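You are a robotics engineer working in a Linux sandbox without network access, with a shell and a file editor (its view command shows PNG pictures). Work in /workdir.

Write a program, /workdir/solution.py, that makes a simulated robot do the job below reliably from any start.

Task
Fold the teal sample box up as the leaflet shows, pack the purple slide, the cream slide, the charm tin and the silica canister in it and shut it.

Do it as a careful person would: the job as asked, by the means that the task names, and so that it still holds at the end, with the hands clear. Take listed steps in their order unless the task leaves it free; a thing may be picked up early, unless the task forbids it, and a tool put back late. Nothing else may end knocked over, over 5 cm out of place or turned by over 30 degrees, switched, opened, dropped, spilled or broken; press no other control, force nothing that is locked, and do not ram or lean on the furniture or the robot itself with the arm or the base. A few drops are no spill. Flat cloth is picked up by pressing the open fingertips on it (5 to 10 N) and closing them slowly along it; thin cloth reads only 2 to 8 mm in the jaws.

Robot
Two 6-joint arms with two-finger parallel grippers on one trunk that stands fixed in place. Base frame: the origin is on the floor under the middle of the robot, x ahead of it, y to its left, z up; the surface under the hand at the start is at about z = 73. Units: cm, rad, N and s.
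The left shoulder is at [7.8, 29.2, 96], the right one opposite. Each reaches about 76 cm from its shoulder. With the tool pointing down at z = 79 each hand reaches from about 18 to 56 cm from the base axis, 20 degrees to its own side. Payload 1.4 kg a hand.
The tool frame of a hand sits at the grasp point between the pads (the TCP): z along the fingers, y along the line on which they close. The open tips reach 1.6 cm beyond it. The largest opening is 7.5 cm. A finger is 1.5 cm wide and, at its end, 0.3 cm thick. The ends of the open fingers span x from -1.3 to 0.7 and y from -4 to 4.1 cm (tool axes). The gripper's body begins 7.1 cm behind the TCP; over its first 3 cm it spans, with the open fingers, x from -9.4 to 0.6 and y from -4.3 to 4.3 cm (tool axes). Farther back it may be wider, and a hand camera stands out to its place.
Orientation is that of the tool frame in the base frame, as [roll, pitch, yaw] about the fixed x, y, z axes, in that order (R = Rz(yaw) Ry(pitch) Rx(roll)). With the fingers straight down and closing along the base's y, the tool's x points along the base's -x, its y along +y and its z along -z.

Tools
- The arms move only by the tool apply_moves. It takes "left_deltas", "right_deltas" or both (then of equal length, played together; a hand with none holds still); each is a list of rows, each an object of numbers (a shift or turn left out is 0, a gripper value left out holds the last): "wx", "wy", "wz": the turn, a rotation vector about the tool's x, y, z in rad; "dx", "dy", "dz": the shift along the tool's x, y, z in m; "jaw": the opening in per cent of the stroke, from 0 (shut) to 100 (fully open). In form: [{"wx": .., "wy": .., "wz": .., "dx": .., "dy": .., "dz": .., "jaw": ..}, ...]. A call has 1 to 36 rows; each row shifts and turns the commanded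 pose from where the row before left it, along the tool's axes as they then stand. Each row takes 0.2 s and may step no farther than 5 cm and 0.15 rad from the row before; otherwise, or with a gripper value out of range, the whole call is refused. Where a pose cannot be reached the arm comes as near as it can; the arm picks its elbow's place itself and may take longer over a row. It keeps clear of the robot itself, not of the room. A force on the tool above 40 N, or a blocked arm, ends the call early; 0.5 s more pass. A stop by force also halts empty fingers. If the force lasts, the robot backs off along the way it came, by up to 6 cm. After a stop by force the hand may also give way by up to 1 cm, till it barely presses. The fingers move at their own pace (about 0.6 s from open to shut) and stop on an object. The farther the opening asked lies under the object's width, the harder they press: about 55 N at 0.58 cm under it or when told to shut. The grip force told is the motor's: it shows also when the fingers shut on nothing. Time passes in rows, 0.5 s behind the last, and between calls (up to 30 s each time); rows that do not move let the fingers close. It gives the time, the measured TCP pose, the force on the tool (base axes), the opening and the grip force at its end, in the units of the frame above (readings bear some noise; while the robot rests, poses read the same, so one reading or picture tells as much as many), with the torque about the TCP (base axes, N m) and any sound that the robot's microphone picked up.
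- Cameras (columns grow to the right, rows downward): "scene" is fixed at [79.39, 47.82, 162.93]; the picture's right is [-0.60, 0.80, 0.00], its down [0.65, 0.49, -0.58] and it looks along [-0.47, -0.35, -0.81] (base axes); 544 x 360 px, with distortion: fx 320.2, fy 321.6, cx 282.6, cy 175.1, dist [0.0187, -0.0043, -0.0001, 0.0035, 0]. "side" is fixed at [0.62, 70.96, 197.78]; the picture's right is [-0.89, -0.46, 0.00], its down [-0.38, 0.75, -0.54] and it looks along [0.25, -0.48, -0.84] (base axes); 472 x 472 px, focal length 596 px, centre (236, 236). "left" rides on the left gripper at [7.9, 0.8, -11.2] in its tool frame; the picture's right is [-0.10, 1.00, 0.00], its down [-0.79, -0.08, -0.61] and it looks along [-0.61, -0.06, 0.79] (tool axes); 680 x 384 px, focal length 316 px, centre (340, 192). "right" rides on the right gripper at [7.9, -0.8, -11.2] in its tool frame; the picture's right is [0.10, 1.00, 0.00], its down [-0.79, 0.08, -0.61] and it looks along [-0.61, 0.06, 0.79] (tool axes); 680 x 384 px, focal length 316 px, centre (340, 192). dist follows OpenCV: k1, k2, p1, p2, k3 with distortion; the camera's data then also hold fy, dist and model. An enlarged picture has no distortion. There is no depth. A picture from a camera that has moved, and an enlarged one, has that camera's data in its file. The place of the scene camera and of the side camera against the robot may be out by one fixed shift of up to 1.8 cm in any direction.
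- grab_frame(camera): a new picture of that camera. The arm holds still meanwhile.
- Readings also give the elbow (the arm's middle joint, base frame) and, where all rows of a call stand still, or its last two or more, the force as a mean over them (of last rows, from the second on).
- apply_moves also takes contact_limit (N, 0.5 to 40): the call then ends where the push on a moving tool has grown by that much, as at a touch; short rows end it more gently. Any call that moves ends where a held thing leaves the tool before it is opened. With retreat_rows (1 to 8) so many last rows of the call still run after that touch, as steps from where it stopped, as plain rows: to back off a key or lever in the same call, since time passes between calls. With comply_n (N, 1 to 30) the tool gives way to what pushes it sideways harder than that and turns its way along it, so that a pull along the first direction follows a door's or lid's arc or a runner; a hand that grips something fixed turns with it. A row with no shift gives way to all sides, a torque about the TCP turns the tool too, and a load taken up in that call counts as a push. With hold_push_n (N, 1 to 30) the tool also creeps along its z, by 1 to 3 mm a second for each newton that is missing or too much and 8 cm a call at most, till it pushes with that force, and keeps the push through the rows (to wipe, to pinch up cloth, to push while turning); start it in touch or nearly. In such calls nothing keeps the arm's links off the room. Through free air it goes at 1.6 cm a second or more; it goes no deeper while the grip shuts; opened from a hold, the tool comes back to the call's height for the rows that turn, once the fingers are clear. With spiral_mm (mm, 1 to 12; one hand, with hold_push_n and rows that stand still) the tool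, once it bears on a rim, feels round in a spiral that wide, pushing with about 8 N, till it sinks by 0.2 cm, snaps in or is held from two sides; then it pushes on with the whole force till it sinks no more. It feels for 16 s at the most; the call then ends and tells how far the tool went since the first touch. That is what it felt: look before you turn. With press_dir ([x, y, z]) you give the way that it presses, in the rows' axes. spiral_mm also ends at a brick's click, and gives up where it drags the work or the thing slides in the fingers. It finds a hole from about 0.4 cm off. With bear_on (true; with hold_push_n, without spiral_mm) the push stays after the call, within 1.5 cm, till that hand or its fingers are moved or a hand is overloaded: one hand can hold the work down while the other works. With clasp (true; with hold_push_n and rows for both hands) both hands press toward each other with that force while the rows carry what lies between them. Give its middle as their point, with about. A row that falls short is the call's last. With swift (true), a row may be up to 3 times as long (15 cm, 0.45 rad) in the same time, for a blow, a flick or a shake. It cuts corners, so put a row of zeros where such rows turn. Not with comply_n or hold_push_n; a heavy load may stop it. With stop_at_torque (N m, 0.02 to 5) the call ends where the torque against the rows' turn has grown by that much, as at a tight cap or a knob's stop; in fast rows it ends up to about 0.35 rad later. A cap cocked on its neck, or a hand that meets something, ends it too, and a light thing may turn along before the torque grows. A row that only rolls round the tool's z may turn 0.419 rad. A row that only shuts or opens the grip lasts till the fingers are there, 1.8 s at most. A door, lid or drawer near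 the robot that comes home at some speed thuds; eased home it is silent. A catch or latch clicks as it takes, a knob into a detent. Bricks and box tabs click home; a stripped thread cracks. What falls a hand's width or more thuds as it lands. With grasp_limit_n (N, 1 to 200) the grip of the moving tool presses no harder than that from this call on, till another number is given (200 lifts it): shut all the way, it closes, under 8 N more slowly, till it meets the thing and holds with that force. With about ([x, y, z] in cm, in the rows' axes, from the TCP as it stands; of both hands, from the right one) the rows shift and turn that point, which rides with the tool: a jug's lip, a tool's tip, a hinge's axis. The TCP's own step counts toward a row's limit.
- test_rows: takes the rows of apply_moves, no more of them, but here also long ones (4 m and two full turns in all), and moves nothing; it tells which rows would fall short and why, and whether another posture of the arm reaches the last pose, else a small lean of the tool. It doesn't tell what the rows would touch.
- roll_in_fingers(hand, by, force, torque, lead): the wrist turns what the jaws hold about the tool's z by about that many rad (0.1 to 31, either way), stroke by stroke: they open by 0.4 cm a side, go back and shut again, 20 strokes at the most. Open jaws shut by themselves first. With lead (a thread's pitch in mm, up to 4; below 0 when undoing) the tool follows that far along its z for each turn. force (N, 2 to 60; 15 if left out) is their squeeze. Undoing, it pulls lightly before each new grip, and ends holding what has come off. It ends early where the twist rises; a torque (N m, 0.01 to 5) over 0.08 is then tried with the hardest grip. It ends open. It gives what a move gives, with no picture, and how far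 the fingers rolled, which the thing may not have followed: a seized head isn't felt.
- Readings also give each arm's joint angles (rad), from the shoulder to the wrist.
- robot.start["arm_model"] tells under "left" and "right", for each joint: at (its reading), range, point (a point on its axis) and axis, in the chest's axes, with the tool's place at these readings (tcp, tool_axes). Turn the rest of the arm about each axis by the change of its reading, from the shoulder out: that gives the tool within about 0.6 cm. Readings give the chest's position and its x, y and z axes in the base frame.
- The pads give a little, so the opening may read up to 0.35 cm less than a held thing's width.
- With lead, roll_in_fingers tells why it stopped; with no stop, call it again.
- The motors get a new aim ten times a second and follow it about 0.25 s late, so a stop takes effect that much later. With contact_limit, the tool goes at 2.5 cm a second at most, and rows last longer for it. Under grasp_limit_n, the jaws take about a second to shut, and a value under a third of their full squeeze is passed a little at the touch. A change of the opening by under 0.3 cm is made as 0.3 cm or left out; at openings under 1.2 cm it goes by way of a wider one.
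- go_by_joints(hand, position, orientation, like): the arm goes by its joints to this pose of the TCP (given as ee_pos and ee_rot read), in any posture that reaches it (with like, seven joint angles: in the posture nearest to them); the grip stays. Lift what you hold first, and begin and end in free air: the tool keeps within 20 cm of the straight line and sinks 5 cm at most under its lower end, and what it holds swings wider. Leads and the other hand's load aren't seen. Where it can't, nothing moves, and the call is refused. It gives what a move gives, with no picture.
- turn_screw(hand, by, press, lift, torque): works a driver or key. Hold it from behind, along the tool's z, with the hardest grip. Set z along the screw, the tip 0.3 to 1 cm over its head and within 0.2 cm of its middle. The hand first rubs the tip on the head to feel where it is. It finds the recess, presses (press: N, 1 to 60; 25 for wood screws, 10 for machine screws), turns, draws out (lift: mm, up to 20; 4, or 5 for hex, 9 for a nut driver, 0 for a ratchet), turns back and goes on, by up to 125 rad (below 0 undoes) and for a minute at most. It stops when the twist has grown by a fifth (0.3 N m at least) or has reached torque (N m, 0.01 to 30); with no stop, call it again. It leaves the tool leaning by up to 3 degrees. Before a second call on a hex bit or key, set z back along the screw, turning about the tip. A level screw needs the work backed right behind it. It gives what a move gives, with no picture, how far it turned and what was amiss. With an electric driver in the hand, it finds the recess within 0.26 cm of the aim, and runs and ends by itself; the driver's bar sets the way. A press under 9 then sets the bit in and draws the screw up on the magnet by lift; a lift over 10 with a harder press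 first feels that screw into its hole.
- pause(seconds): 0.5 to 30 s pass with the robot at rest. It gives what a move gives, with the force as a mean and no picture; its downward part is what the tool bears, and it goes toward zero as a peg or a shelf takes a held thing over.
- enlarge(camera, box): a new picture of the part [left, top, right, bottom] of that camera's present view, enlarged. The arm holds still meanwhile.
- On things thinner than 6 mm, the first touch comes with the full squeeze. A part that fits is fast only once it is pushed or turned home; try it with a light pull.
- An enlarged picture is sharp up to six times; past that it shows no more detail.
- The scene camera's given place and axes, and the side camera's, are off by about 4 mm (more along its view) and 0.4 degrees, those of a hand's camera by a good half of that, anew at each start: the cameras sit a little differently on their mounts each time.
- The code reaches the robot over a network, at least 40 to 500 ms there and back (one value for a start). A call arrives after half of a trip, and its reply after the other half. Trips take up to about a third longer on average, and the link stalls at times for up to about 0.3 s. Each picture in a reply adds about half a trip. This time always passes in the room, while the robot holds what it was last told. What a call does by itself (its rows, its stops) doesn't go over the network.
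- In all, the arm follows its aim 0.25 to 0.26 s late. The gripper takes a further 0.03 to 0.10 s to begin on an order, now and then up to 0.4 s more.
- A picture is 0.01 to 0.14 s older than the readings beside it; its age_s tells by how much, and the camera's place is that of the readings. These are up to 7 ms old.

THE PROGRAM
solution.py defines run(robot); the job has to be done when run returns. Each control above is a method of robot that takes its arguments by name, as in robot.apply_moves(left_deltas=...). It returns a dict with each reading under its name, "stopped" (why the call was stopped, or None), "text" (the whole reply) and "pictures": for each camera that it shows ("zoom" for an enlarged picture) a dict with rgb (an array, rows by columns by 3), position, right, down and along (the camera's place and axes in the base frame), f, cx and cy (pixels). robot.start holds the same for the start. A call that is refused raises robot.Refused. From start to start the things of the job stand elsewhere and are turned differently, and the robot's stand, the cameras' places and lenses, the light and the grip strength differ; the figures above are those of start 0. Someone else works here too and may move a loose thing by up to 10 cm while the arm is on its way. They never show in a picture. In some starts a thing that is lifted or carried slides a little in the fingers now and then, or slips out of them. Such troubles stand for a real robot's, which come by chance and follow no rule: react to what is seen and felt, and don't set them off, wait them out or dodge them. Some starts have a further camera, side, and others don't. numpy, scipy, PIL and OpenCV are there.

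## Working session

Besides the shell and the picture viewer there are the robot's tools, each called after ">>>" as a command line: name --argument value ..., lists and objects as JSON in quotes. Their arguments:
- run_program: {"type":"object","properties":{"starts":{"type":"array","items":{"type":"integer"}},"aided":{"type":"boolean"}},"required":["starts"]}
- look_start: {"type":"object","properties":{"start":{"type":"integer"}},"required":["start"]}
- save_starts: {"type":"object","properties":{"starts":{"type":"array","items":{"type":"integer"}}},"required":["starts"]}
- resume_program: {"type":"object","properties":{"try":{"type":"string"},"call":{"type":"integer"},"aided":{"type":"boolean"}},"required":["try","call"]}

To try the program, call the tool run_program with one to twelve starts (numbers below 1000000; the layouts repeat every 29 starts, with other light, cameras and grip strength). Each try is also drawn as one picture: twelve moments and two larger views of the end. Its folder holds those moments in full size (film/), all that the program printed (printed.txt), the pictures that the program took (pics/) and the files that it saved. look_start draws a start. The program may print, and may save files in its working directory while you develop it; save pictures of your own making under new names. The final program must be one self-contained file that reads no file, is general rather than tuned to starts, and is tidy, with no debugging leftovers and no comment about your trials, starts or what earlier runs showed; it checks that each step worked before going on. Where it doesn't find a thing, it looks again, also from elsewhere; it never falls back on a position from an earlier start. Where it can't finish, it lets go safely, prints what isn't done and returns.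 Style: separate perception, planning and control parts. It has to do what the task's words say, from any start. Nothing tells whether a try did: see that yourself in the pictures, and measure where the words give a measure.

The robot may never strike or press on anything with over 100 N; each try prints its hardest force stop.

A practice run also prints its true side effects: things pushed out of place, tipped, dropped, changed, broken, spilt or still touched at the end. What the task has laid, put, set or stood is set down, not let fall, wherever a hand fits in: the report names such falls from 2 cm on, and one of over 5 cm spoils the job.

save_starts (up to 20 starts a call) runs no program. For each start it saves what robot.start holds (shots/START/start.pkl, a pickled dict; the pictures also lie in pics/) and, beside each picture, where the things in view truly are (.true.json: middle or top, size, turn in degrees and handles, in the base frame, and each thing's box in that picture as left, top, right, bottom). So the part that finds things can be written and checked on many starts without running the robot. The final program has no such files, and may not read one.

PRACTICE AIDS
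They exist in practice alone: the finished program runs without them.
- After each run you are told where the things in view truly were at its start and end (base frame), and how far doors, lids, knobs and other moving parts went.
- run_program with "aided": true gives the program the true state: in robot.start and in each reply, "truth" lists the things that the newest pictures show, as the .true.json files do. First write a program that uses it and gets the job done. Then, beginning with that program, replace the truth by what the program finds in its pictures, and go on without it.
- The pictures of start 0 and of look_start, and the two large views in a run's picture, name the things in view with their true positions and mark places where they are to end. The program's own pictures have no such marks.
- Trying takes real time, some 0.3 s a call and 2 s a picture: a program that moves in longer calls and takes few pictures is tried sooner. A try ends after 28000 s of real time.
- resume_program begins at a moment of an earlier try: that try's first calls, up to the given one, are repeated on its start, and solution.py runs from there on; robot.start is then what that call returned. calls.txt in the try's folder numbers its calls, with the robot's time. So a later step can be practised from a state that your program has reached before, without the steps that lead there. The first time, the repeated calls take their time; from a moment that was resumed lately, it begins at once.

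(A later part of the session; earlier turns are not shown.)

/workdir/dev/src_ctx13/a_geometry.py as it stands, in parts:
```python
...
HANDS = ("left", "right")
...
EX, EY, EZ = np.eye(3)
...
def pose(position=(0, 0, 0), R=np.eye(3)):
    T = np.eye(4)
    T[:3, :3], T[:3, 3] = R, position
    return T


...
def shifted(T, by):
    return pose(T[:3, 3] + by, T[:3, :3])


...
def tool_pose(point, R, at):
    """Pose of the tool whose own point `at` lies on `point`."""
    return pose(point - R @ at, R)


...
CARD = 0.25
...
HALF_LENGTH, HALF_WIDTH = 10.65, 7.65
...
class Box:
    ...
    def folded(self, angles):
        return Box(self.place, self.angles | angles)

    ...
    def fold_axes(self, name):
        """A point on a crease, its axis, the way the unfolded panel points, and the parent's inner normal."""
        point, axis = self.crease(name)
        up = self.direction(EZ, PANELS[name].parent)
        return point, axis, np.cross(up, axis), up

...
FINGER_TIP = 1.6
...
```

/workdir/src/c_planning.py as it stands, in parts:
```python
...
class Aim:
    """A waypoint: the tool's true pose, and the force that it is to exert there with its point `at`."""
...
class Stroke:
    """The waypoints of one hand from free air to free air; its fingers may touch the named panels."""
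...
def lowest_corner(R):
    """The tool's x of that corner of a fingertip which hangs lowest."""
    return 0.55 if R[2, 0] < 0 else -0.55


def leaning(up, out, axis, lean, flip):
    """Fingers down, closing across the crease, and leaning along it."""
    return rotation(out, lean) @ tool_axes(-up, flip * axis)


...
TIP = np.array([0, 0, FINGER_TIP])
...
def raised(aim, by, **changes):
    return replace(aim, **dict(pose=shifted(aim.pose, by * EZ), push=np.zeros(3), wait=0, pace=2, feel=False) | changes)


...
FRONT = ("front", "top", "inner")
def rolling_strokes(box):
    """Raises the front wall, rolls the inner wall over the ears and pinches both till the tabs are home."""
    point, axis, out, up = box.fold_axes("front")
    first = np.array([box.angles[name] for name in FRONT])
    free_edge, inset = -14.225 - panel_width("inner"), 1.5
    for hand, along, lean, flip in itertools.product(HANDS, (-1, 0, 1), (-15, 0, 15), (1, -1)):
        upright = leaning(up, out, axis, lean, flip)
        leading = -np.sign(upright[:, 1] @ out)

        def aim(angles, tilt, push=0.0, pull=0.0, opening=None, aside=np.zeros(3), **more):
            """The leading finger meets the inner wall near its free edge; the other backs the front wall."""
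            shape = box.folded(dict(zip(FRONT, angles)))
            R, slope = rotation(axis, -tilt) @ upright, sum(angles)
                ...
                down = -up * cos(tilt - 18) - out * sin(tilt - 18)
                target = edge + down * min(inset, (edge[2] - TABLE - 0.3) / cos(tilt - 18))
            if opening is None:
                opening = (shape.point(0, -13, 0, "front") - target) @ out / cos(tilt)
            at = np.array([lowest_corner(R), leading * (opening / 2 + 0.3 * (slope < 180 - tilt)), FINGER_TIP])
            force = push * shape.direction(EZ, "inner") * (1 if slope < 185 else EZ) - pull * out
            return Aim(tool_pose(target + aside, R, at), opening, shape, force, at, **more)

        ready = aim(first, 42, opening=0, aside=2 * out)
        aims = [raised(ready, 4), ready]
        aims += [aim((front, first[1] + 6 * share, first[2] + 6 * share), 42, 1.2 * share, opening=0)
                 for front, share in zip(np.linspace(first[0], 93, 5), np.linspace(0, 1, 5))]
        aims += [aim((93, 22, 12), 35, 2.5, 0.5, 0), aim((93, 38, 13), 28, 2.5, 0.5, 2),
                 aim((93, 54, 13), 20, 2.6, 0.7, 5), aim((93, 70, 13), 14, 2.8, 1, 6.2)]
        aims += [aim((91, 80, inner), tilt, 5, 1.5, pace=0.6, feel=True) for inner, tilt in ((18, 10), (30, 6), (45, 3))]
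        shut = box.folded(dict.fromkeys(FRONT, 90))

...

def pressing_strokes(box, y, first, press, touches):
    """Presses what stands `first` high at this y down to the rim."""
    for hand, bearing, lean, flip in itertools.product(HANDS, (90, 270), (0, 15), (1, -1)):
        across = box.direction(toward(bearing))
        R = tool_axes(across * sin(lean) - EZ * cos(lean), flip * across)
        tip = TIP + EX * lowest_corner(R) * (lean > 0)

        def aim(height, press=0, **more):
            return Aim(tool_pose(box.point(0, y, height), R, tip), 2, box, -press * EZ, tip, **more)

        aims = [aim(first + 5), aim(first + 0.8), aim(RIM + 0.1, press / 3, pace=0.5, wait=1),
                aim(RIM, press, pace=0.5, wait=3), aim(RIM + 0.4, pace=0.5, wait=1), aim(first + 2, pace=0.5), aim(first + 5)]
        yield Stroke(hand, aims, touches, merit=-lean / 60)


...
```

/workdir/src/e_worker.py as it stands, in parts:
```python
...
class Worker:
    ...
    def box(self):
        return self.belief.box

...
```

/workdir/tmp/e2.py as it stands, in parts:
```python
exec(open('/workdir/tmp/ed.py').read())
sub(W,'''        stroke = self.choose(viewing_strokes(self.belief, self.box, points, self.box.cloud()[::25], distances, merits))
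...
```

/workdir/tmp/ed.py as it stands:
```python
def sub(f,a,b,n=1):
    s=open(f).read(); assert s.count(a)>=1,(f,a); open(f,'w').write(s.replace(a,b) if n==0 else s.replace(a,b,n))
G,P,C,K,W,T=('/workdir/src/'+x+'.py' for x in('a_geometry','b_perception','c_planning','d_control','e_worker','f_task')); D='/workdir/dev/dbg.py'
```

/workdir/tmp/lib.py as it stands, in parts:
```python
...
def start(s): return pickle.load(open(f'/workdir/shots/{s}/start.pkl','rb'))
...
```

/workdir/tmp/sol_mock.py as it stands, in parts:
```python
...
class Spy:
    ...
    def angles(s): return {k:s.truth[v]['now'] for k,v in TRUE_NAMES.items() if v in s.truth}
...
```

>>> run_program --starts '[0,5,8,10,12,13]' --aided true

```text
start 0: the program ran to its end; ended at 1599 s after 598 calls; force stops 0; side effects: none; picture: runs/105_start0/film.png
truly, at the start (base frame, cm): teal sample box middle [37.0, 2.1, 73.1], turned 170.0 degrees; purple slide middle [32.5, 32.4, 75.2], turned -51.0 degrees; teal sample box inside top [37.0, 1.9, 73.3], turned 170.0 degrees; cream slide middle [54.7, 38.5, 75.2], turned -23.0 degrees; charm tin middle [28.6, -46.8, 74.1], turned -79.0 degrees; silica canister middle [32.4, -40.9, 74.5], turned -26.0 degrees; teal sample box front wall middle [38.8, 12.6, 73.1], turned to -0.0 degrees (shut 90.0, open 0.0); teal sample box lid middle [33.5, -18.3, 73.1], turned to -0.0 degrees (shut 90.0, open 0.0); teal sample box wall top middle [39.3, 15.8, 73.1], turned to -0.0 degrees (shut 90.0, open 0.0); teal sample box inner wall middle [39.9, 19.0, 73.1], turned to -0.0 degrees (shut 90.0, open 0.0); teal sample box lid flap middle [31.9, -27.8, 73.1], turned to -0.0 degrees (shut 90.0, open 0.0); teal sample box back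 wall middle [35.2, -8.4, 73.1], turned to -0.0 degrees (shut 90.0, open 0.0); teal sample box left lid wing middle [45.7, -20.8, 73.1], turned to 0.0 degrees (shut 90.0, open 0.0); teal sample box right front ear middle [25.3, 14.5, 73.1], turned to -0.0 degrees (shut 90.0, open 0.0); teal sample box right lid wing middle [21.2, -16.6, 73.1], turned to 0.0 degrees (shut 90.0, open 0.0); teal sample box left front ear middle [52.1, 9.9, 73.1], turned to -0.0 degrees (shut 90.0, open 0.0)
truly, at the end (base frame, cm): teal sample box middle [41.4, 7.8, 73.1], turned -178.0 degrees; purple slide middle [43.5, 10.3, 75.5], turned -89.0 degrees; teal sample box inside top [41.4, 7.6, 73.3], turned -178.0 degrees; cream slide middle [44.0, 4.4, 75.5], turned -92.0 degrees; charm tin middle [33.7, 9.6, 74.4], turned -127.0 degrees; silica canister middle [34.7, 5.0, 74.8], turned -10.0 degrees; teal sample box wall top middle [41.1, 15.1, 79.1], turned to 85.5 degrees (shut 90.0, open 0.0); teal sample box right front ear middle [33.4, 14.8, 76.1], turned to 89.6 degrees (shut 90.0, open 0.0); teal sample box front wall middle [41.1, 15.4, 76.1], turned to 89.5 degrees (shut 90.0, open 0.0); teal sample box inner wall middle [41.2, 14.7, 76.2], turned to 93.8 degrees (shut 90.0, open 0.0); teal sample box lid flap middle [41.2, 14.3, 75.9], turned to 85.2 degrees (shut 90.0, open 0.0); gift tray middle [40.0, 60.0, 74.1], turned -90.0 degrees; teal sample box left front ear middle [48.8, 15.4, 76.1], turned to 89.6 degrees (shut 90.0, open 0.0); teal sample box right side middle [30.7, 7.4, 76.1], turned to 89.7 degrees (shut 90.0, open 0.0); teal sample box right lid wing middle [31.2, 7.0, 76.5], turned to 90.8 degrees (shut 90.0, open 0.0); teal sample box lid middle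 [41.4, 7.1, 78.7], turned to 94.6 degrees (shut 90.0, open 0.0)
truly, parts that move: teal sample box front wall turns from 90 (shut) to 0 (open) degrees: -0 at the start, -0.2 to 90.7 on the way, 89.5 at the end; teal sample box lid turns from 90 (shut) to 0 (open) degrees: -0 at the start, -0.8 to 94.6 on the way, 94.6 at the end; teal sample box wall top turns from 90 (shut) to 0 (open) degrees: -0 at the start, -0.1 to 97.4 on the way, 85.5 at the end; teal sample box inner wall turns from 90 (shut) to 0 (open) degrees: -0 at the start, -0 to 108.4 on the way, 93.8 at the end; teal sample box lid flap turns from 90 (shut) to 0 (open) degrees: -0 at the start, -0 to 104.1 on the way, 85.2 at the end; teal sample box back wall turns from 90 (shut) to 0 (open) degrees: -0 at the start, -1.5 to 90.5 on the way, 88 at the end; teal sample box left lid wing turns from 90 (shut) to 0 (open) degrees: 0 at the start, 0 to 172 on the way, 93 at the end; teal sample box right front ear turns from 90 (shut) to 0 (open) degrees: -0 at the start, -10.9 to 172 on the way, 89.6 at the end
0 c29 [16.9 -60.8 -1.0]
1 c46 purp>table
2 c152 box s-=7 s-=89 box s+=13x2 s+=84
3 c291 fe+=95 be+=92 fe-=92 be-=92 s+=85x3
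4 c361 inner=6 front=43 front=89 tabs
5 c488 w-=9 w-=94 box w+=10 w+=92 flap=12 flap=54 back=32
6 c504 purp>box
7 c521 crea>box
8 c538 char>box
9 c559 sili>box
10 c597 lid=86 lid=90
END [41.4 7.8 -178.0] front=90 top=86 inner=94 back=88? lid=95 flap=85 s+=90 s-=90? fe+=90 fe-=90 be+=90? be-=90? w+=91 w-=93? purp[-2.2 -2.4 2.5] crea[-2.5 3.5 2.5] char[7.6 -2.1 1.4] sili[6.8 2.6 1.8]

start 5: the program ran to its end; ended at 1671 s after 615 calls; force stops 1, the hardest at 40 N; side effects: none; picture: runs/105_start5/film.png
truly, at the start (base frame, cm): teal sample box middle [44.2, -2.7, 73.1], turned 166.0 degrees; purple slide middle [29.7, 23.4, 75.2], turned -172.0 degrees; teal sample box inside top [44.1, -2.9, 73.3], turned 166.0 degrees; cream slide middle [51.4, 31.9, 75.2], turned -149.0 degrees; charm tin middle [53.8, -52.2, 74.1], turned -57.0 degrees; silica canister middle [41.6, -44.8, 74.5], turned 54.0 degrees; teal sample box right front ear middle [33.4, 10.5, 73.1], turned to -0.0 degrees (shut 90.0, open 0.0); teal sample box lid middle [39.3, -22.8, 73.1], turned to -0.0 degrees (shut 90.0, open 0.0); teal sample box right lid wing middle [27.1, -20.2, 73.1], turned to 0.0 degrees (shut 90.0, open 0.0); teal sample box right side middle [30.9, 0.5, 73.1], turned to 0.0 degrees (shut 90.0, open 0.0); teal sample box back wall middle [41.7, -13.0, 73.1], turned to -0.0 degrees (shut 90.0, open 0.0); teal sample box lid flap middle [37.0, -32.2, 73.1], turned to -0.0 degrees (shut 90.0, open 0.0); teal sample box right back ear middle [28.5, -9.5, 73.1], turned to 0.0 degrees (shut 90.0, open 0.0); teal sample box front wall middle [46.7, 7.6, 73.1], turned to -0.0 degrees (shut 90.0, open 0.0); teal sample box wall top middle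 [47.5, 10.8, 73.1], turned to -0.0 degrees (shut 90.0, open 0.0); teal sample box inner wall middle [48.2, 14.0, 73.1], turned to -0.0 degrees (shut 90.0, open 0.0)
truly, at the end (base frame, cm): teal sample box middle [44.6, 6.5, 73.1], turned 179.0 degrees; purple slide middle [46.8, 8.9, 75.5], turned -94.0 degrees; teal sample box inside top [44.6, 6.3, 73.3], turned 179.0 degrees; cream slide middle [46.1, 3.1, 75.5], turned 88.0 degrees; charm tin middle [37.0, 8.5, 74.4], turned -178.0 degrees; teal sample box right front ear middle [37.0, 13.9, 76.1], turned to 89.6 degrees (shut 90.0, open 0.0); teal sample box wall top middle [44.7, 13.8, 79.1], turned to 81.3 degrees (shut 90.0, open 0.0); gift tray middle [45.0, 55.0, 74.1], turned -90.0 degrees; teal sample box front wall middle [44.7, 14.1, 76.1], turned to 89.6 degrees (shut 90.0, open 0.0); teal sample box inner wall middle [44.7, 13.4, 76.2], turned to 97.9 degrees (shut 90.0, open 0.0); teal sample box lid flap middle [44.7, 13.0, 75.9], turned to 85.2 degrees (shut 90.0, open 0.0); folded teal t-shirt middle [51.3, 54.9, 74.4], turned -91.0 degrees; teal sample box right side middle [33.9, 6.6, 76.1], turned to 89.7 degrees (shut 90.0, open 0.0); teal sample box right lid wing middle [34.4, 6.1, 76.5], turned to 90.7 degrees (shut 90.0, open 0.0); teal sample box left front ear middle [52.4, 13.7, 76.1], turned to 89.6 degrees (shut 90.0, open 0.0); teal sample box lid middle [44.6, 5.8, 78.7], turned to 94.6 degrees (shut 90.0, open 0.0)
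truly, parts that move: teal sample box right front ear turns from 90 (shut) to 0 (open) degrees: -0 at the start, -39.1 to 172 on the way, 89.6 at the end; teal sample box lid turns from 90 (shut) to 0 (open) degrees: -0 at the start, -0.6 to 94.6 on the way, 94.6 at the end; teal sample box right lid wing turns from 90 (shut) to 0 (open) degrees: 0 at the start, 0 to 170.4 on the way, 90.7 at the end; teal sample box right side turns from 90 (shut) to 0 (open) degrees: 0 at the start, 0 to 149.8 on the way, 89.7 at the end; teal sample box back wall turns from 90 (shut) to 0 (open) degrees: -0 at the start, -0.2 to 90.5 on the way, 88 at the end; teal sample box lid flap turns from 90 (shut) to 0 (open) degrees: -0 at the start, -0 to 102.5 on the way, 85.2 at the end; teal sample box right back ear turns from 90 (shut) to 0 (open) degrees: 0 at the start, -39.5 to 172 on the way, 89.6 at the end; teal sample box front wall turns from 90 (shut) to 0 (open) degrees: -0 at the start, -0.2 to 91 on the way, 89.6 at the end
0 c29 [22.5 -65.5 0.0]
1 c67 purp>table crea>table
2 c196 boxx2 s-=8 s-=88 box s+=9 s+=88x2
3 c291 fe+=95 be+=93 fe-=94 be-=90
4 c367 inner=8 front=42 front=91 tabs
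5 c508 !stopped in row 11 (right hand): the arm was blocked (hand on w-=13 w-=95 w+=10 !stopped in row 8 (right hand): the force on the tool passed  w+=92x2 flap=9 flap=53 back=31
6 c525 purp>box
7 c541 crea>box
8 c559 char>box
9 c576 sili>box
10 c614 lid=87 lid=84
END [44.6 6.5 179.0] front=90 top=81 inner=98 back=88? lid=95? flap=85 s+=90 s-=90? fe+=90 fe-=90 be+=90? be-=90? w+=91 w-=94? purp[-2.2 -2.4 2.5] crea[-1.6 3.4 2.5] char[7.6 -1.9 1.4] sili[7.4 3.0 1.8]

start 8: the program ran to its end; ended at 1577 s after 567 calls; force stops 0; side effects: none; picture: runs/105_start8/film.png
truly, at the start (base frame, cm): teal sample box middle [45.9, -2.9, 73.1], turned -170.0 degrees; purple slide middle [39.2, 28.6, 75.2], turned 152.0 degrees; teal sample box inside top [46.0, -3.1, 73.3], turned -170.0 degrees; cream slide middle [69.6, 29.7, 75.2], turned -18.0 degrees; charm tin middle [33.6, -37.3, 74.1], turned -136.0 degrees; silica canister middle [55.0, -44.3, 74.5], turned 54.0 degrees; teal sample box right back ear middle [34.4, -15.5, 73.1], turned to 0.0 degrees (shut 90.0, open 0.0); teal sample box right lid wing middle [37.5, -25.9, 73.1], turned to 0.0 degrees (shut 90.0, open 0.0); teal sample box right front ear middle [30.7, 4.7, 73.1], turned to -0.0 degrees (shut 90.0, open 0.0); teal sample box right side middle [32.6, -5.4, 73.1], turned to 0.0 degrees (shut 90.0, open 0.0); teal sample box back wall middle [47.9, -13.4, 73.1], turned to -0.0 degrees (shut 90.0, open 0.0); teal sample box lid middle [49.7, -23.3, 73.1], turned to -0.0 degrees (shut 90.0, open 0.0); teal sample box inner wall middle [42.9, 13.9, 73.1], turned to -0.0 degrees (shut 90.0, open 0.0); teal sample box wall top middle [43.5, 10.8, 73.1], turned to -0.0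 degrees (shut 90.0, open 0.0); teal sample box front wall middle [44.0, 7.5, 73.1], turned to -0.0 degrees (shut 90.0, open 0.0); teal sample box lid flap middle [51.4, -32.8, 73.1], turned to -0.0 degrees (shut 90.0, open 0.0)
truly, at the end (base frame, cm): teal sample box middle [40.1, 8.4, 73.1], turned -178.0 degrees; purple slide middle [42.1, 10.6, 75.5], turned 88.0 degrees; teal sample box inside top [40.1, 8.3, 73.3], turned -178.0 degrees; cream slide middle [42.4, 4.6, 75.5], turned -91.0 degrees; charm tin middle [32.7, 9.9, 74.4], turned -43.0 degrees; silica canister middle [32.4, 4.7, 74.8], turned -34.0 degrees; teal sample box wall top middle [39.9, 15.8, 79.1], turned to 85.2 degrees (shut 90.0, open 0.0); teal sample box right front ear middle [32.2, 15.6, 76.2], turned to 89.6 degrees (shut 90.0, open 0.0); teal sample box lid flap middle [40.0, 14.9, 77.3], turned to 90.1 degrees (shut 90.0, open 0.0); teal sample box front wall middle [39.9, 16.1, 76.1], turned to 89.5 degrees (shut 90.0, open 0.0); teal sample box inner wall middle [39.9, 15.4, 76.2], turned to 94.1 degrees (shut 90.0, open 0.0); teal sample box left front ear middle [47.6, 16.0, 76.1], turned to 89.6 degrees (shut 90.0, open 0.0); teal sample box right lid wing middle [29.9, 7.9, 77.2], turned to 89.4 degrees (shut 90.0, open 0.0); teal sample box right side middle [29.4, 8.1, 76.1], turned to 89.0 degrees (shut 90.0, open 0.0); teal sample box lid middle [40.1, 7.7, 79.4], turned to 89.3 degrees (shut 90.0, open 0.0); gift tray middle [50.0, 60.0, 74.1], turned -90.0 degrees
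truly, parts that move: teal sample box right back ear turns from 90 (shut) to 0 (open) degrees: 0 at the start, -11.5 to 172 on the way, 89.4 at the end; teal sample box right lid wing turns from 90 (shut) to 0 (open) degrees: 0 at the start, 0 to 169.3 on the way, 89.4 at the end; teal sample box right front ear turns from 90 (shut) to 0 (open) degrees: -0 at the start, -11.4 to 172 on the way, 89.6 at the end; teal sample box right side turns from 90 (shut) to 0 (open) degrees: 0 at the start, 0 to 134.3 on the way, 89 at the end; teal sample box back wall turns from 90 (shut) to 0 (open) degrees: -0 at the start, -1.4 to 90.5 on the way, 87.7 at the end; teal sample box lid turns from 90 (shut) to 0 (open) degrees: -0 at the start, -0.5 to 89.3 on the way, 89.3 at the end; teal sample box inner wall turns from 90 (shut) to 0 (open) degrees: -0 at the start, -0 to 108.8 on the way, 94.1 at the end; teal sample box wall top turns from 90 (shut) to 0 (open) degrees: -0 at the start, -0.1 to 97.9 on the way, 85.2 at the end
0 c29 [29.0 -60.5 0.0]
1 c46 purp>table
2 c135 box s-=9 s-=90 box s+=14 s+=85
3 c239 fe+=94 be+=93 fe-=93 be-=92 s+=86
4 c328 inner=6 front=43 front=90 tabsx2
5 c451 box w-=9 w-=90 w+=11 w+=91 flap=13 flap=51 back=31
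6 c467 purp>box
7 c506 crea>box (no way) crea>table crea>box
8 c523 char>box
9 c541 sili>box
10 c566 lid=89
END [40.1 8.4 -178.0] front=90 top=85 inner=94 back=88? lid=89 flap=90 s+=89 s-=90? fe+=90 fe-=90 be+=89? be-=90? w+=89 w-=89? purp[-2.1 -2.1 2.5] crea[-2.2 3.9 2.5] char[7.3 -1.8 1.4] sili[7.8 3.4 1.8]

start 10: the program ran to its end; ended at 2186 s after 758 calls; force stops 0; side effects: none; picture: runs/105_start10/film.png
truly, at the start (base frame, cm): teal sample box middle [48.9, 5.0, 73.1], turned 149.0 degrees; purple slide middle [50.2, 50.4, 75.2], turned 180.0 degrees; teal sample box inside top [48.8, 4.8, 73.3], turned 149.0 degrees; cream slide middle [69.4, 48.5, 75.2], turned 176.0 degrees; charm tin middle [50.1, -29.1, 74.1], turned 100.0 degrees; silica canister middle [57.1, -25.5, 74.5], turned 60.0 degrees; teal sample box right lid wing middle [27.4, -6.8, 73.1], turned to 0.0 degrees (shut 90.0, open 0.0); teal sample box lid middle [38.3, -12.8, 73.1], turned to -0.0 degrees (shut 90.0, open 0.0); teal sample box lid flap middle [33.4, -21.1, 73.1], turned to -0.0 degrees (shut 90.0, open 0.0); teal sample box back wall middle [43.5, -4.2, 73.1], turned to -0.0 degrees (shut 90.0, open 0.0); teal sample box right back ear middle [32.0, 3.1, 73.1], turned to 0.0 degrees (shut 90.0, open 0.0); teal sample box left lid wing middle [48.8, -19.5, 73.1], turned to 0.0 degrees (shut 90.0, open 0.0); teal sample box right side middle [37.2, 11.9, 73.1], turned to 0.0 degrees (shut 90.0, open 0.0); teal sample box left back ear middle [55.4, -10.8, 73.1], turned to 0.0 degrees (shut 90.0, open 0.0); gift tray middle [50.0, 75.0, 74.1], turned -90.0 degrees; teal sample box left side middle [60.6, -2.0, 73.1], turned to 0.0 degrees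 (shut 90.0, open 0.0)
truly, at the end (base frame, cm): teal sample box middle [44.4, 9.4, 73.1], turned 179.0 degrees; purple slide middle [46.0, 11.9, 75.5], turned 89.0 degrees; cream slide middle [46.5, 5.9, 75.5], turned 85.0 degrees; charm tin middle [37.2, 10.2, 74.4], turned -7.0 degrees; silica canister middle [37.2, 6.6, 74.8], turned 134.0 degrees; teal sample box right front ear middle [36.8, 16.8, 76.1], turned to 89.6 degrees (shut 90.0, open 0.0); teal sample box wall top middle [44.5, 16.8, 79.1], turned to 81.8 degrees (shut 90.0, open 0.0); teal sample box front wall middle [44.5, 17.1, 76.1], turned to 89.6 degrees (shut 90.0, open 0.0); teal sample box inner wall middle [44.5, 16.4, 76.2], turned to 98.5 degrees (shut 90.0, open 0.0); teal sample box lid flap middle [44.5, 16.0, 76.0], turned to 84.5 degrees (shut 90.0, open 0.0); teal sample box right side middle [33.7, 9.5, 76.1], turned to 89.7 degrees (shut 90.0, open 0.0); teal sample box right lid wing middle [34.4, 9.1, 76.5], turned to 94.8 degrees (shut 90.0, open 0.0); teal sample box lid middle [44.4, 8.7, 78.8], turned to 94.1 degrees (shut 90.0, open 0.0); teal sample box left front ear middle [52.2, 16.7, 76.1], turned to 89.6 degrees (shut 90.0, open 0.0); teal sample box right back ear middle [36.6, 2.2, 76.1], turned to 90.6 degrees (shut 90.0, open 0.0); teal sample box left lid wing middle [54.4, 8.9, 76.5], turned to 94.9 degrees (shut 90.0, open 0.0)
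truly, parts that move: teal sample box right lid wing turns from 90 (shut) to 0 (open) degrees: 0 at the start, 0 to 172 on the way, 94.8 at the end; teal sample box lid turns from 90 (shut) to 0 (open) degrees: -0 at the start, -0.7 to 94.1 on the way, 94.1 at the end; teal sample box lid flap turns from 90 (shut) to 0 (open) degrees: -0 at the start, -0 to 103.6 on the way, 84.5 at the end; teal sample box back wall turns from 90 (shut) to 0 (open) degrees: -0 at the start, -0.1 to 90.5 on the way, 88 at the end; teal sample box right back ear turns from 90 (shut) to 0 (open) degrees: 0 at the start, -7.6 to 172 on the way, 90.6 at the end; teal sample box left lid wing turns from 90 (shut) to 0 (open) degrees: 0 at the start, 0 to 172 on the way, 94.9 at the end; teal sample box right side turns from 90 (shut) to 0 (open) degrees: 0 at the start, 0 to 135.6 on the way, 89.7 at the end; teal sample box left back ear turns from 90 (shut) to 0 (open) degrees: 0 at the start, -37.3 to 168.8 on the way, 90 at the end
0 c29 [26.7 -46.5 -1.0]
1 c66 char>table sili>table
2 c233 boxx3 s-=9 boxx4 s-=89 box s+=15 s+=82
3 c386 fe+=95 be+=95 fe-=91 be-=92 s+=83x4
4 c517 inner=6 front=42 s+=83x4 front=89 tabs
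5 c631 w-=14 w-=95 w+=10 w+=94 flap=9 flap=54 back=32
6 c647 purp>box
7 c682 crea>box (no way) crea>table crea>box
8 c700 char>box
9 c716 sili>box
10 c757 lid=88 lid=83
END [44.4 9.4 179.0] front=90 top=82 inner=98 back=88? lid=94 flap=84 s+=90 s-=90? fe+=90 fe-=90 be+=91 be-=90? w+=95 w-=95? purp[-1.6 -2.5 2.5] crea[-2.2 3.5 2.5] char[7.2 -0.7 1.4] sili[7.2 2.9 1.8]

start 12: the program ran to its end; ended at 1453 s after 518 calls; force stops 0; side effects: none; picture: runs/105_start12/film.png
truly, at the start (base frame, cm): teal sample box middle [43.2, -16.0, 73.1], turned -164.0 degrees; purple slide middle [48.9, 25.5, 75.2], turned -54.0 degrees; teal sample box inside top [43.2, -16.1, 73.3], turned -164.0 degrees; cream slide middle [63.0, 19.7, 75.2], turned -8.0 degrees; charm tin middle [52.6, -52.9, 74.1], turned -174.0 degrees; silica canister middle [32.2, -40.3, 74.5], turned -109.0 degrees; teal sample box inner wall middle [38.5, 0.5, 73.1], turned to -0.0 degrees (shut 90.0, open 0.0); teal sample box wall top middle [39.3, -2.6, 73.1], turned to -0.0 degrees (shut 90.0, open 0.0); teal sample box front wall middle [40.2, -5.8, 73.1], turned to -0.0 degrees (shut 90.0, open 0.0); teal sample box right back ear middle [32.9, -29.6, 73.1], turned to 0.0 degrees (shut 90.0, open 0.0); teal sample box right side middle [30.1, -19.7, 73.1], turned to 0.0 degrees (shut 90.0, open 0.0); teal sample box right front ear middle [27.3, -9.8, 73.1], turned to -0.0 degrees (shut 90.0, open 0.0); teal sample box right lid wing middle [37.0, -39.7, 73.1], turned to 0.0 degrees (shut 90.0, open 0.0); teal sample box left front ear middle [53.4, -2.4, 73.1], turned to -0.0 degrees (shut 90.0, open 0.0); teal sample box back wall middle [46.1, -26.2, 73.1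], turned to -0.0 degrees (shut 90.0, open 0.0); teal sample box lid middle [48.9, -35.9, 73.1], turned to -0.0 degrees (shut 90.0, open 0.0)
truly, at the end (base frame, cm): teal sample box middle [43.3, 7.0, 73.1], turned 179.0 degrees; purple slide middle [59.8, 39.0, 75.2], turned -92.0 degrees; teal sample box inside top [43.3, 6.8, 73.3], turned 179.0 degrees; cream slide middle [62.3, 29.3, 75.2], turned 57.0 degrees; charm tin middle [52.6, -52.9, 74.1], turned -174.0 degrees; silica canister middle [35.3, -51.4, 74.5], turned -109.0 degrees; teal sample box inner wall middle [43.4, 19.3, 77.5], turned to 74.5 degrees (shut 90.0, open 0.0); teal sample box wall top middle [43.4, 20.6, 74.8], turned to 34.4 degrees (shut 90.0, open 0.0); teal sample box lid flap middle [43.0, -23.4, 73.2], turned to 0.3 degrees (shut 90.0, open 0.0); teal sample box right front ear middle [35.4, 14.2, 76.4], turned to 93.5 degrees (shut 90.0, open 0.0); teal sample box front wall middle [43.4, 17.5, 73.8], turned to 13.2 degrees (shut 90.0, open 0.0); teal sample box right lid wing middle [30.6, -14.0, 73.2], turned to 0.3 degrees (shut 90.0, open 0.0); gift tray middle [50.0, 55.0, 74.1], turned -90.0 degrees; teal sample box lid middle [43.1, -13.7, 73.1], turned to -0.0 degrees (shut 90.0, open 0.0); teal sample box right side middle [32.4, 7.1, 76.1], turned to 84.6 degrees (shut 90.0, open 0.0); teal sample box left front ear middle [51.1, 14.0, 76.1], turned to 94.6 degrees (shut 90.0, open 0.0)
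truly, parts that move: teal sample box inner wall turns from 90 (shut) to 0 (open) degrees: -0 at the start, -0 to 126.1 on the way, 74.5 at the end; teal sample box wall top turns from 90 (shut) to 0 (open) degrees: -0 at the start, -0.1 to 62.9 on the way, 34.4 at the end; teal sample box front wall turns from 90 (shut) to 0 (open) degrees: -0 at the start, -0.2 to 90.9 on the way, 13.2 at the end; teal sample box right back ear turns from 90 (shut) to 0 (open) degrees: 0 at the start, -9.5 to 172 on the way, 93.3 at the end; teal sample box right side turns from 90 (shut) to 0 (open) degrees: 0 at the start, 0 to 134.7 on the way, 84.6 at the end; teal sample box right front ear turns from 90 (shut) to 0 (open) degrees: -0 at the start, -9.4 to 172 on the way, 93.5 at the end; teal sample box right lid wing turns from 90 (shut) to 0 (open) degrees: 0 at the start, 0 to 0.4 on the way, 0.3 at the end; teal sample box left front ear turns from 90 (shut) to 0 (open) degrees: -0 at the start, -44.5 to 172 on the way, 94.6 at the end
0 c29 [29.0 -65.0 0.0]
1 c92 purp>table crea>table crea>table sili>table
2 c207 boxx2 s-=11x2 s-=90 box s+=12 s+=83
3 c354 fe+=94 be+=96 fe-=94 be-=93 s+=84x4
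FAIL the front wall 513 the inner wall does not stay rolled in inner=9 front=41 !the box has moved !the box has moved front=17x4 [43.3 7.0 179.0] front=13 top=34 inner=74 s+=85 s-=90 fe+=94 fe-=95 be+=93 be-=93

start 13: the program ran to its end; ended at 2270 s after 736 calls; force stops 1, the hardest at 40 N; side effects: none; picture: runs/105_start13/film.png
truly, at the start (base frame, cm): teal sample box middle [43.2, 0.3, 73.1], turned 146.0 degrees; purple slide middle [29.5, 48.9, 75.2], turned 136.0 degrees; teal sample box inside top [43.1, 0.1, 73.3], turned 146.0 degrees; cream slide middle [51.0, 32.0, 75.2], turned -83.0 degrees; charm tin middle [55.8, -22.0, 74.1], turned -85.0 degrees; silica canister middle [42.1, -39.8, 74.5], turned 38.0 degrees; teal sample box right front ear middle [37.7, 16.4, 73.1], turned to -0.0 degrees (shut 90.0, open 0.0); teal sample box right side middle [31.9, 7.9, 73.1], turned to 0.0 degrees (shut 90.0, open 0.0); teal sample box front wall middle [49.2, 9.1, 73.1], turned to -0.0 degrees (shut 90.0, open 0.0); teal sample box wall top middle [51.0, 11.8, 73.1], turned to -0.0 degrees (shut 90.0, open 0.0); teal sample box inner wall middle [52.8, 14.5, 73.1], turned to -0.0 degrees (shut 90.0, open 0.0); teal sample box right back ear middle [26.2, -0.6, 73.1], turned to 0.0 degrees (shut 90.0, open 0.0); teal sample box back wall middle [37.3, -8.5, 73.1], turned to -0.0 degrees (shut 90.0, open 0.0); teal sample box lid flap middle [26.3, -24.9, 73.1], turned to -0.0 degrees (shut 90.0, open 0.0); teal sample box left lid wing middle [41.8, -24.2, 73.1], turned to 0.0 degrees (shut 90.0, open 0.0); teal sample box left front ear middle [60.2, 1.2, 73.1], turned to -0.0 degrees (shut 90.0, open 0.0)
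truly, at the end (base frame, cm): teal sample box middle [43.3, 6.7, 73.1], turned 179.0 degrees; purple slide middle [45.1, 8.8, 75.5], turned 87.0 degrees; teal sample box inside top [43.3, 6.5, 73.3], turned 179.0 degrees; cream slide middle [46.2, 2.9, 75.5], turned -91.0 degrees; charm tin middle [35.5, 8.9, 74.4], turned -175.0 degrees; silica canister middle [35.6, 4.1, 74.8], turned 170.0 degrees; teal sample box right front ear middle [35.7, 14.2, 76.1], turned to 89.6 degrees (shut 90.0, open 0.0); teal sample box wall top middle [43.4, 14.1, 79.1], turned to 83.6 degrees (shut 90.0, open 0.0); teal sample box front wall middle [43.4, 14.4, 76.1], turned to 89.6 degrees (shut 90.0, open 0.0); teal sample box inner wall middle [43.4, 13.7, 76.2], turned to 96.4 degrees (shut 90.0, open 0.0); teal sample box lid flap middle [43.4, 13.3, 76.0], turned to 84.9 degrees (shut 90.0, open 0.0); teal sample box right side middle [32.6, 6.9, 76.1], turned to 89.6 degrees (shut 90.0, open 0.0); teal sample box right lid wing middle [33.3, 6.5, 76.5], turned to 95.0 degrees (shut 90.0, open 0.0); teal sample box left front ear middle [51.2, 13.9, 76.1], turned to 89.6 degrees (shut 90.0, open 0.0); teal sample box lid middle [43.3, 6.0, 78.8], turned to 94.2 degrees (shut 90.0, open 0.0); teal sample box right back ear middle [35.5, -0.5, 76.1], turned to 89.8 degrees (shut 90.0, open 0.0)
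truly, parts that move: teal sample box right front ear turns from 90 (shut) to 0 (open) degrees: -0 at the start, -17.9 to 172 on the way, 89.6 at the end; teal sample box right side turns from 90 (shut) to 0 (open) degrees: 0 at the start, 0 to 140.8 on the way, 89.6 at the end; teal sample box front wall turns from 90 (shut) to 0 (open) degrees: -0 at the start, -0.2 to 90.6 on the way, 89.6 at the end; teal sample box wall top turns from 90 (shut) to 0 (open) degrees: -0 at the start, -0.1 to 97.5 on the way, 83.6 at the end; teal sample box inner wall turns from 90 (shut) to 0 (open) degrees: -0 at the start, -0 to 107.2 on the way, 96.4 at the end; teal sample box right back ear turns from 90 (shut) to 0 (open) degrees: 0 at the start, -17.9 to 172 on the way, 89.8 at the end; teal sample box back wall turns from 90 (shut) to 0 (open) degrees: -0 at the start, -0.1 to 90.4 on the way, 88 at the end; teal sample box lid flap turns from 90 (shut) to 0 (open) degrees: -0 at the start, -0 to 102.7 on the way, 84.9 at the end
0 c29 [17.6 -50.7 -0.5]
1 c65 crea>table char>table
2 c228 boxx4 !stopped in row 14 (left hand): the force on the tool passed  s-=7x2 s-=88 box s+=11 s+=87x2
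3 c316 fe+=97 be+=97 fe-=95 be-=90
4 c386 inner=7 front=44 front=89 tabs
5 c632 boxx3 w-=10x3 boxx4 w-=95 w+=11 box box w+=95 flap=10 flap=53 back=32
6 c649 purp>box
7 c664 crea>box
8 c681 char>box
9 c698 sili>box
10 c735 lid=85 lid=85
END [43.3 6.7 179.0] front=90 top=84 inner=96 back=88? lid=94 flap=85 s+=90 s-=90? fe+=90 fe-=90 be+=90 be-=90? w+=95 w-=94? purp[-1.8 -2.1 2.5] crea[-3.0 3.7 2.5] char[7.8 -2.1 1.4] sili[7.7 2.7 1.8]
```

```bash
cd /workdir && python3 dev/ev.py 105_12 354 518 front top inner s+ fe+ fe- | tr '|' '\n' | cut -c1-170
```

```text
354 LOOK left 0.90 n295 err[0.3 0.2 -0.5] fe+97/94 
 354 CK 3 
 354 STEP the front wall 
 354 TRY the front wall does not rise ('front', 'side+', 'side-') 1 
 354 TRY the inner cannot be raised ('inner',) 1 
 355 BEGIN left m=-0.42 p=[1.4 -16.9 1.9] z=[-0.26 0.02 -0.97] x=[0.97 0.01 -0.26] 
 356 l [42.8 6.8 180.0] 0 1 0 85 94 95 
 357 LOOK left 0.93 n79 err[0.3 0.4 -0.1] fe+97/94 
 359 l [42.8 7.0 180.0] 0 5 9 85 93 95 
 360 l [42.8 6.9 180.0] 0 9 39 85 93 94 
 361 l [43.0 6.8 179.0] 0 0 14 85 93 94 
 364 LOOK left 0.95 n172 err[0.3 0.3 0.6] top7/0 inner7/14 fe+97/93 
 368 LOOK left 1.00 n68 err[0.3 0.5 0.5] top8/0 inner9/14 fe+97/93 
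 370 BEGIN right m=0.00 p=[-0.1 5.0 1.9] z=[-0.26 -0.00 -0.97] x=[0.97 0.01 -0.26] 
 372 LOOK right 0.95 n120 err[0.2 0.5 0.3] top7/0 
 373 BEGIN left m=0.00 p=[-2.0 -16.5 4.2] z=[-0.00 0.82 -0.57] x=[1.00 0.00 -0.00] 
 375 LOOK left 0.91 n80 err[0.2 0.5 0.3] top6/0 inner11/14 
 376 l  45 5 22 85 93 94 P1.5 L0.91 
 377 l  60 5 22 85 93 94 P2.6 L0.26 
 378 l  71 5 22 85 93 94 P2.9 L0.13 
 379 l  83 5 22 85 93 94 P3.1 L0.00 
 380 l  83 5 21 85 93 94 P3.1 L0.02 
 381 l  41 1 17 85 93 94 
 388 LOOK left 0.95 n165 err[0.1 0.3 0.2] top12/1 inner5/17 
 388 TRY the inner wall does not stay rolled in ('front',) 1 
 391 BEGIN right m=0.00 p=[0.1 10.9 1.9] z=[0.13 -0.22 -0.97] x=[0.49 -0.83 0.26] 
 395 BEGIN left m=-0.08 p=[1.6 -16.2 8.6] z=[0.00 0.67 -0.74] x=[1.00 0.00 0.00] 
 398 LOOK left 0.97 n111 err[0.2 0.4 0.4] top11/1 inner6/17 
 399 l  91 60 36 85 97 104 
 400 l  91 60 39 85 97 104 P5.2 L0.14 
 401 l  91 60 48 85 96 101 P5.3 L0.18 
 402 l  91 61 61 86 94 98 P5.3 L0.31 
 403 l  88 63 90 87 89 91 
 404 l  90 63 117 88 90 90 
 405 l [43.0 6.7 179.0] 78 39 78 87 88 90 
 406 l [43.0 6.8 179.0] 78 39 78 85 88 90 
 407 r  78 39 61 85 88 90 
 408 r  51 35 61 85 88 90 
 411 LOOK left 0.74 n133 err[0.0 2.4 0.6] front88/51 top76/35 inner113/61 s+89/85 fe+95/88 fe-96/90 
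 415 LOOK right 0.82 n156 err[0.2 2.2 0.2] front71/51 top65/35 inner11/61 s+89/85 fe+94/88 fe-96/90 
 415 TRY the inner wall does not stay rolled in ('front',) 2 
 418 BEGIN right m=0.00 p=[0.1 10.9 1.9] z=[0.13 -0.22 -0.97] x=[0.50 -0.83 0.26] 
 420 LOOK right 0.92 n86 err[0.4 0.6 0.6] inner11/61 s+89/85 fe+95/88 fe-96/90 
 421 BEGIN left m=-0.15 p=[-0.1 -6.8 9.7] z=[-0.26 0.65 -0.72] x=[0.97 0.17 -0.19] 
 423 LOOK left 0.85 n86 err[-1.3 2.5 0.7] front69/51 top66/35 inner11/61 s+89/85 fe+94/88 fe-95/90 
 424 l  26 47 93 85 92 93 P5.2 L-0.54 
 425 l  26 48 96 85 95 95 P3.2 L-0.32 
 426 l  26 50 100 85 95 96 P1.5 L-0.06 
 427 l  0 57 126 85 94 95 
 428 l  1 56 126 85 94 95 
 429 l  17 34 75 85 94 95 
 435 LOOK left -1.00 n0 err[-1.3 2.5 0.7] front90/17 top71/34 inner108/75 s+89/85 
 439 LOOK right 0.72 n116 err[-0.0 2.9 0.1] front80/17 top59/34 inner108/75 s+89/85 
 439 TRY the inner wall does not stay rolled in ('front',) 3 
 442 BEGIN right m=0.00 p=[0.1 10.9 1.9] z=[0.13 -0.22 -0.97] x=[0.50 -0.83 0.26] 
 445 BEGIN left m=-0.45 p=[-0.5 -7.5 3.8] z=[-0.00 0.67 -0.74] x=[1.00 0.00 -0.00] 
 447 LOOK left -1.00 n0 err[0.2 0.5 0.7] front80/17 top59/34 inner108/75 
 447 STOPPED the box has moved 
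 452 r [43.1 6.9 179.0] 17 34 75 85 94 95 
 457 LOOK left -1.00 n0 err[0.1 0.4 0.7] front90/17 top71/34 inner108/75 s+89/85 
 461 LOOK right -1.00 n0 err[0.1 0.4 0.7] front90/17 top71/34 inner108/75 s+89/85 
 466 LOOK left -1.00 n0 err[0.1 0.4 0.7] front80/17 top59/34 inner108/75 s+89/85 
 469 LOOK left -1.00 n0 err[0.1 0.4 0.7] front80/17 top59/34 inner108/75 s+89/85 
 473 LOOK right 0.81 n145 err[0.2 0.4 0.1] front90/17 top58/34 inner108/75 
 477 LOOK left -1.00 n0 err[0.2 0.4 0.1] front80/17 top59/34 inner108/75 s+89/85 
 480 LOOK left -1.00 n0 err[0.2 0.4 0.1] front90/17 top71/34 inner108/75 s+89/85 
 483 LOOK left 0.75 n117 err[-0.3 0.4 0.5] front57/17 top59/34 inner108/75 s+91/85 s-86/90 
 483 TRY the inner wall does not stay rolled in ('front',) 4 
 486 BEGIN right m=0.00 p=[0.1 10.9 1.9] z=[0.13 -0.22 -0.97] x=[0.49 -0.83 0.26] 
 489 LOOK right 0.78 n73 err[0.1 0.5 0.8] s+90/85 
 490 BEGIN left m=-0.55 p=[-0.1 -8.7 4.2] z=[-0.26 0.65 -0.72] x=[0.97 0.17 -0.19] 
 493 LOOK left -1.00 n0 err[0.1 0.5 0.8] front57/17 top59/34 inner108/75 s+90/85 
 493 STOPPED the box has moved 
 494 l  13 35 76 85 94 95 
 495 l  13 34 75 85 94 95 
 497 r [43.3 7.0 179.0] 13 34 75 85 94 95 
 499 r  13 34 74 85 94 95 
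 502 LOOK left -1.00 n0 err[-0.1 0.4 0.8] front90/13 top71/34 inner108/74 s+89/85 
 506 LOOK right -1.00 n0 err[-0.1 0.4 0.8] front90/13 top71/34 inner108/74 s+89/85 
 510 LOOK left -1.00 n0 err[-0.1 0.4 0.8] front57/13 top59/34 inner108/74 s+91/85 s-86/90 
 513 LOOK left 0.78 n172 err[0.0 0.2 0.2] front17/13 top54/34 inner108/74 s-86/90
```

```bash
cd /workdir && python3 - <<'E'
exec(open('/workdir/tmp/ed.py').read())
s=open(C).read(); a=s.index("        ready = aim(first, 42, opening=0, aside=2 * out)"); b=s.index("def pressing_strokes")
s=s[:a]+'''        if first[1:].sum() < 55:
            ready = aim(first, 42, opening=0, aside=2 * out)
            aims = [raised(ready, 4), ready]
            aims += [aim((front, first[1] + 6 * share, first[2] + 6 * share), 42, 1.2 * share, opening=0)
                     for front, share in zip(np.linspace(first[0], 93, 5), np.linspace(0, 1, 5))]
            aims += [aim((93, 22, 12), 35, 2.5, 0.5, 0), aim((93, 38, 13), 28, 2.5, 0.5, 2),
                     aim((93, 54, 13), 20, 2.6, 0.7, 5), aim((93, 70, 13), 14, 2.8, 1, 6.2)]
            aims += [aim((91, 80, inner), tilt, 5, 1.5, pace=0.6, feel=True) for inner, tilt in ((18, 10), (30, 6), (45, 3))]
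        else:
            course = np.linspace(first, (91, 76, max(first[2], 50)), 6)
            ready = aim(first, 96 - first[0], opening=7.2)
            aims = [replace(ready, pose=shifted(ready.pose, -back * ready.pose[:3, 2])) for back in (6, 1)]
            aims += [aim(angles, 94 - angles[0], 0.8 * i, 0.25 * i, pace=0.6) for i, angles in enumerate(course)]
        shut = box.folded(dict.fromkeys(FRONT, 90))

        def astride(height, opening, press=0, **more):
            at = np.array([lowest_corner(upright), -leading * opening / 2, FINGER_TIP])
            target = box.point(-along, -HALF_WIDTH - CARD / 2, CARD + height)
            return Aim(tool_pose(target, upright, at), opening, shut, -press * up, at * (1, 0, 1), **more)

        aims += [astride(1.5, 3.9, 7, pace=0.6), astride(0, 3.6, 9, pace=0.6, wait=1), astride(0.3, 3.6, wait=1),
                 replace(astride(0.3, 0.9, wait=8, grip=25), opening=0), astride(0.3, 1.3, wait=3)]
        yield Stroke(hand, aims + wiping_aims(shut, upright, -along, 1.3, 7), (*FRONT, "base"),
                     merit=-abs(lean) / 100 - abs(along) / 30)


def wiping_aims(box, R, along, opening, grip):
    """Pinches the rolled front wall and wipes it down till its tabs click into the floor.

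    The pinch is light: it has to line the tabs up with their slots, but a hard one would lock the wall on the ears.
    """
    def aim(height, opening, press=0, **more):
        return Aim(tool_pose(box.point(along, -7.3, height), R, TIP), opening, box, -press * EZ, TIP, **more)

    aims = [aim(2.8, opening, wait=1), aim(2.8, 0, wait=10, grip=grip)]
    aims += [aim(2.6, 0, share * grip, wait=2, grip=grip, pace=0.5) for share in (1, 1.5, 2, 2.5)]
    return aims + [aim(0.8, 0, 3, wait=1, grip=grip), aim(0.8, 2.8, wait=3), aim(11, 2.8)]


def seating_strokes(box, along, grip):
    point, axis, out, up = box.fold_axes("front")
    for hand, lean, flip in itertools.product(HANDS, (-15, 0, 15), (1, -1)):
        aims = wiping_aims(box, leaning(up, out, axis, lean, flip), along, 3.2, grip)
        yield Stroke(hand, [raised(aims[0], 8), *aims], (*FRONT, "base"), merit=-abs(lean) / 40)


'''+s[b:]
s=s.replace('''    """Raises the front wall, rolls the inner wall over the ears and pinches both till the tabs are home."""''','''    """Raises the front wall, rolls the inner wall over the ears and pinches both till the tabs are home.

    A wall that has sprung back from this is taken between both fingers from the start.
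    """''')
open(C,'w').write(s)
E
grep -n "def fold_front" -B6 -A22 src/f_task.py; ls runs/105_start12/ck_c3* runs/105_start12/ck_c4*;  python3 dev/mont.py 2 680 runs/105_start12/v411_left.jpg runs/105_start12/v415_right.jpg runs/105_start12/v420_right.jpg runs/105_start12/v423_left.jpg
```

```text
115-        self.right_sides()
116-
117-    def seat_tabs(self, along, grip):
118-        self.make(seating_strokes(self.box, along, grip))
119-        self.make(pressing_strokes(self.box, -7.0, RIM + 0.3, 15, (*FRONT, "base")))
120-
121:    def fold_front(self):
122-        spots = [(x, y) for x, y in PIN_SPOTS if y > 0]
123-        self.repeat("the front wall does not rise", lambda now: now["front"] > 28,
124-                    lambda: self.sweep("front", spots, (-1.5, 0, 1.5), "inner", end=92, depth=4.2, tilts=(55, 50, 45)),
125-                    {"front": 44, "top": 11, "inner": 3, "side+": 84, "side-": 84}, "front", "side+", "side-")
126-        self.right_sides()
127-        self.arms.clicks = 0
128-        self.repeat("the inner wall does not stay rolled in", lambda now: now["front"] > 82 and now["top"] + now["inner"] > 160,
129-                    lambda: self.work(rolling_strokes, spots),
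130-                    {"front": 89.5, "top": 71, "inner": 108, "side+": 89, "side-": 89}, "front")
131-        self.belief.expect(dict.fromkeys(("front", "side+", "side-", "front ear+", "front ear-"), 89.7), 1)
132-        ways = iter(((0, 7), (3, 10), (-3, 7), (0, 12)))
133-        self.repeat("the tabs do not click home", lambda _: self.arms.clicks >= 2,
134-                    lambda: self.seat_tabs(*next(ways)), {"top": 83, "inner": 96.5})
135-        self.belief.expect({"front": 89.7, "top": 83, "inner": 96.5}, 1)
136-
137-    def fold_lid(self):
138-        spots = list(itertools.product((-5, 0, 5), (11, 16, 21)))
139-        for wing in self.far_first("wing"):
140-            self.repeat(f"the {wing} does not stand", lambda now: now[wing] > 89,
141-                        lambda: self.sweep(wing, spots, (-1, 0, 1), end=172, depth=1.4), {wing: 94}, wing)
142-        spots = list(itertools.product((-7, -4, 4, 7), (16.5, 18.5)))
143-        self.repeat("the flap does not stay bent", lambda now: now["flap"] > 40,
runs/105_start12/ck_c311_2.pkl
runs/105_start12/ck_c325_2.pkl
runs/105_start12/ck_c340_2.pkl
runs/105_start12/ck_c354_3.pkl
runs/105_start12/ck_c388_3.pkl
runs/105_start12/ck_c415_3.pkl
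runs/105_start12/ck_c439_3.pkl
runs/105_start12/ck_c483_3.pkl
```

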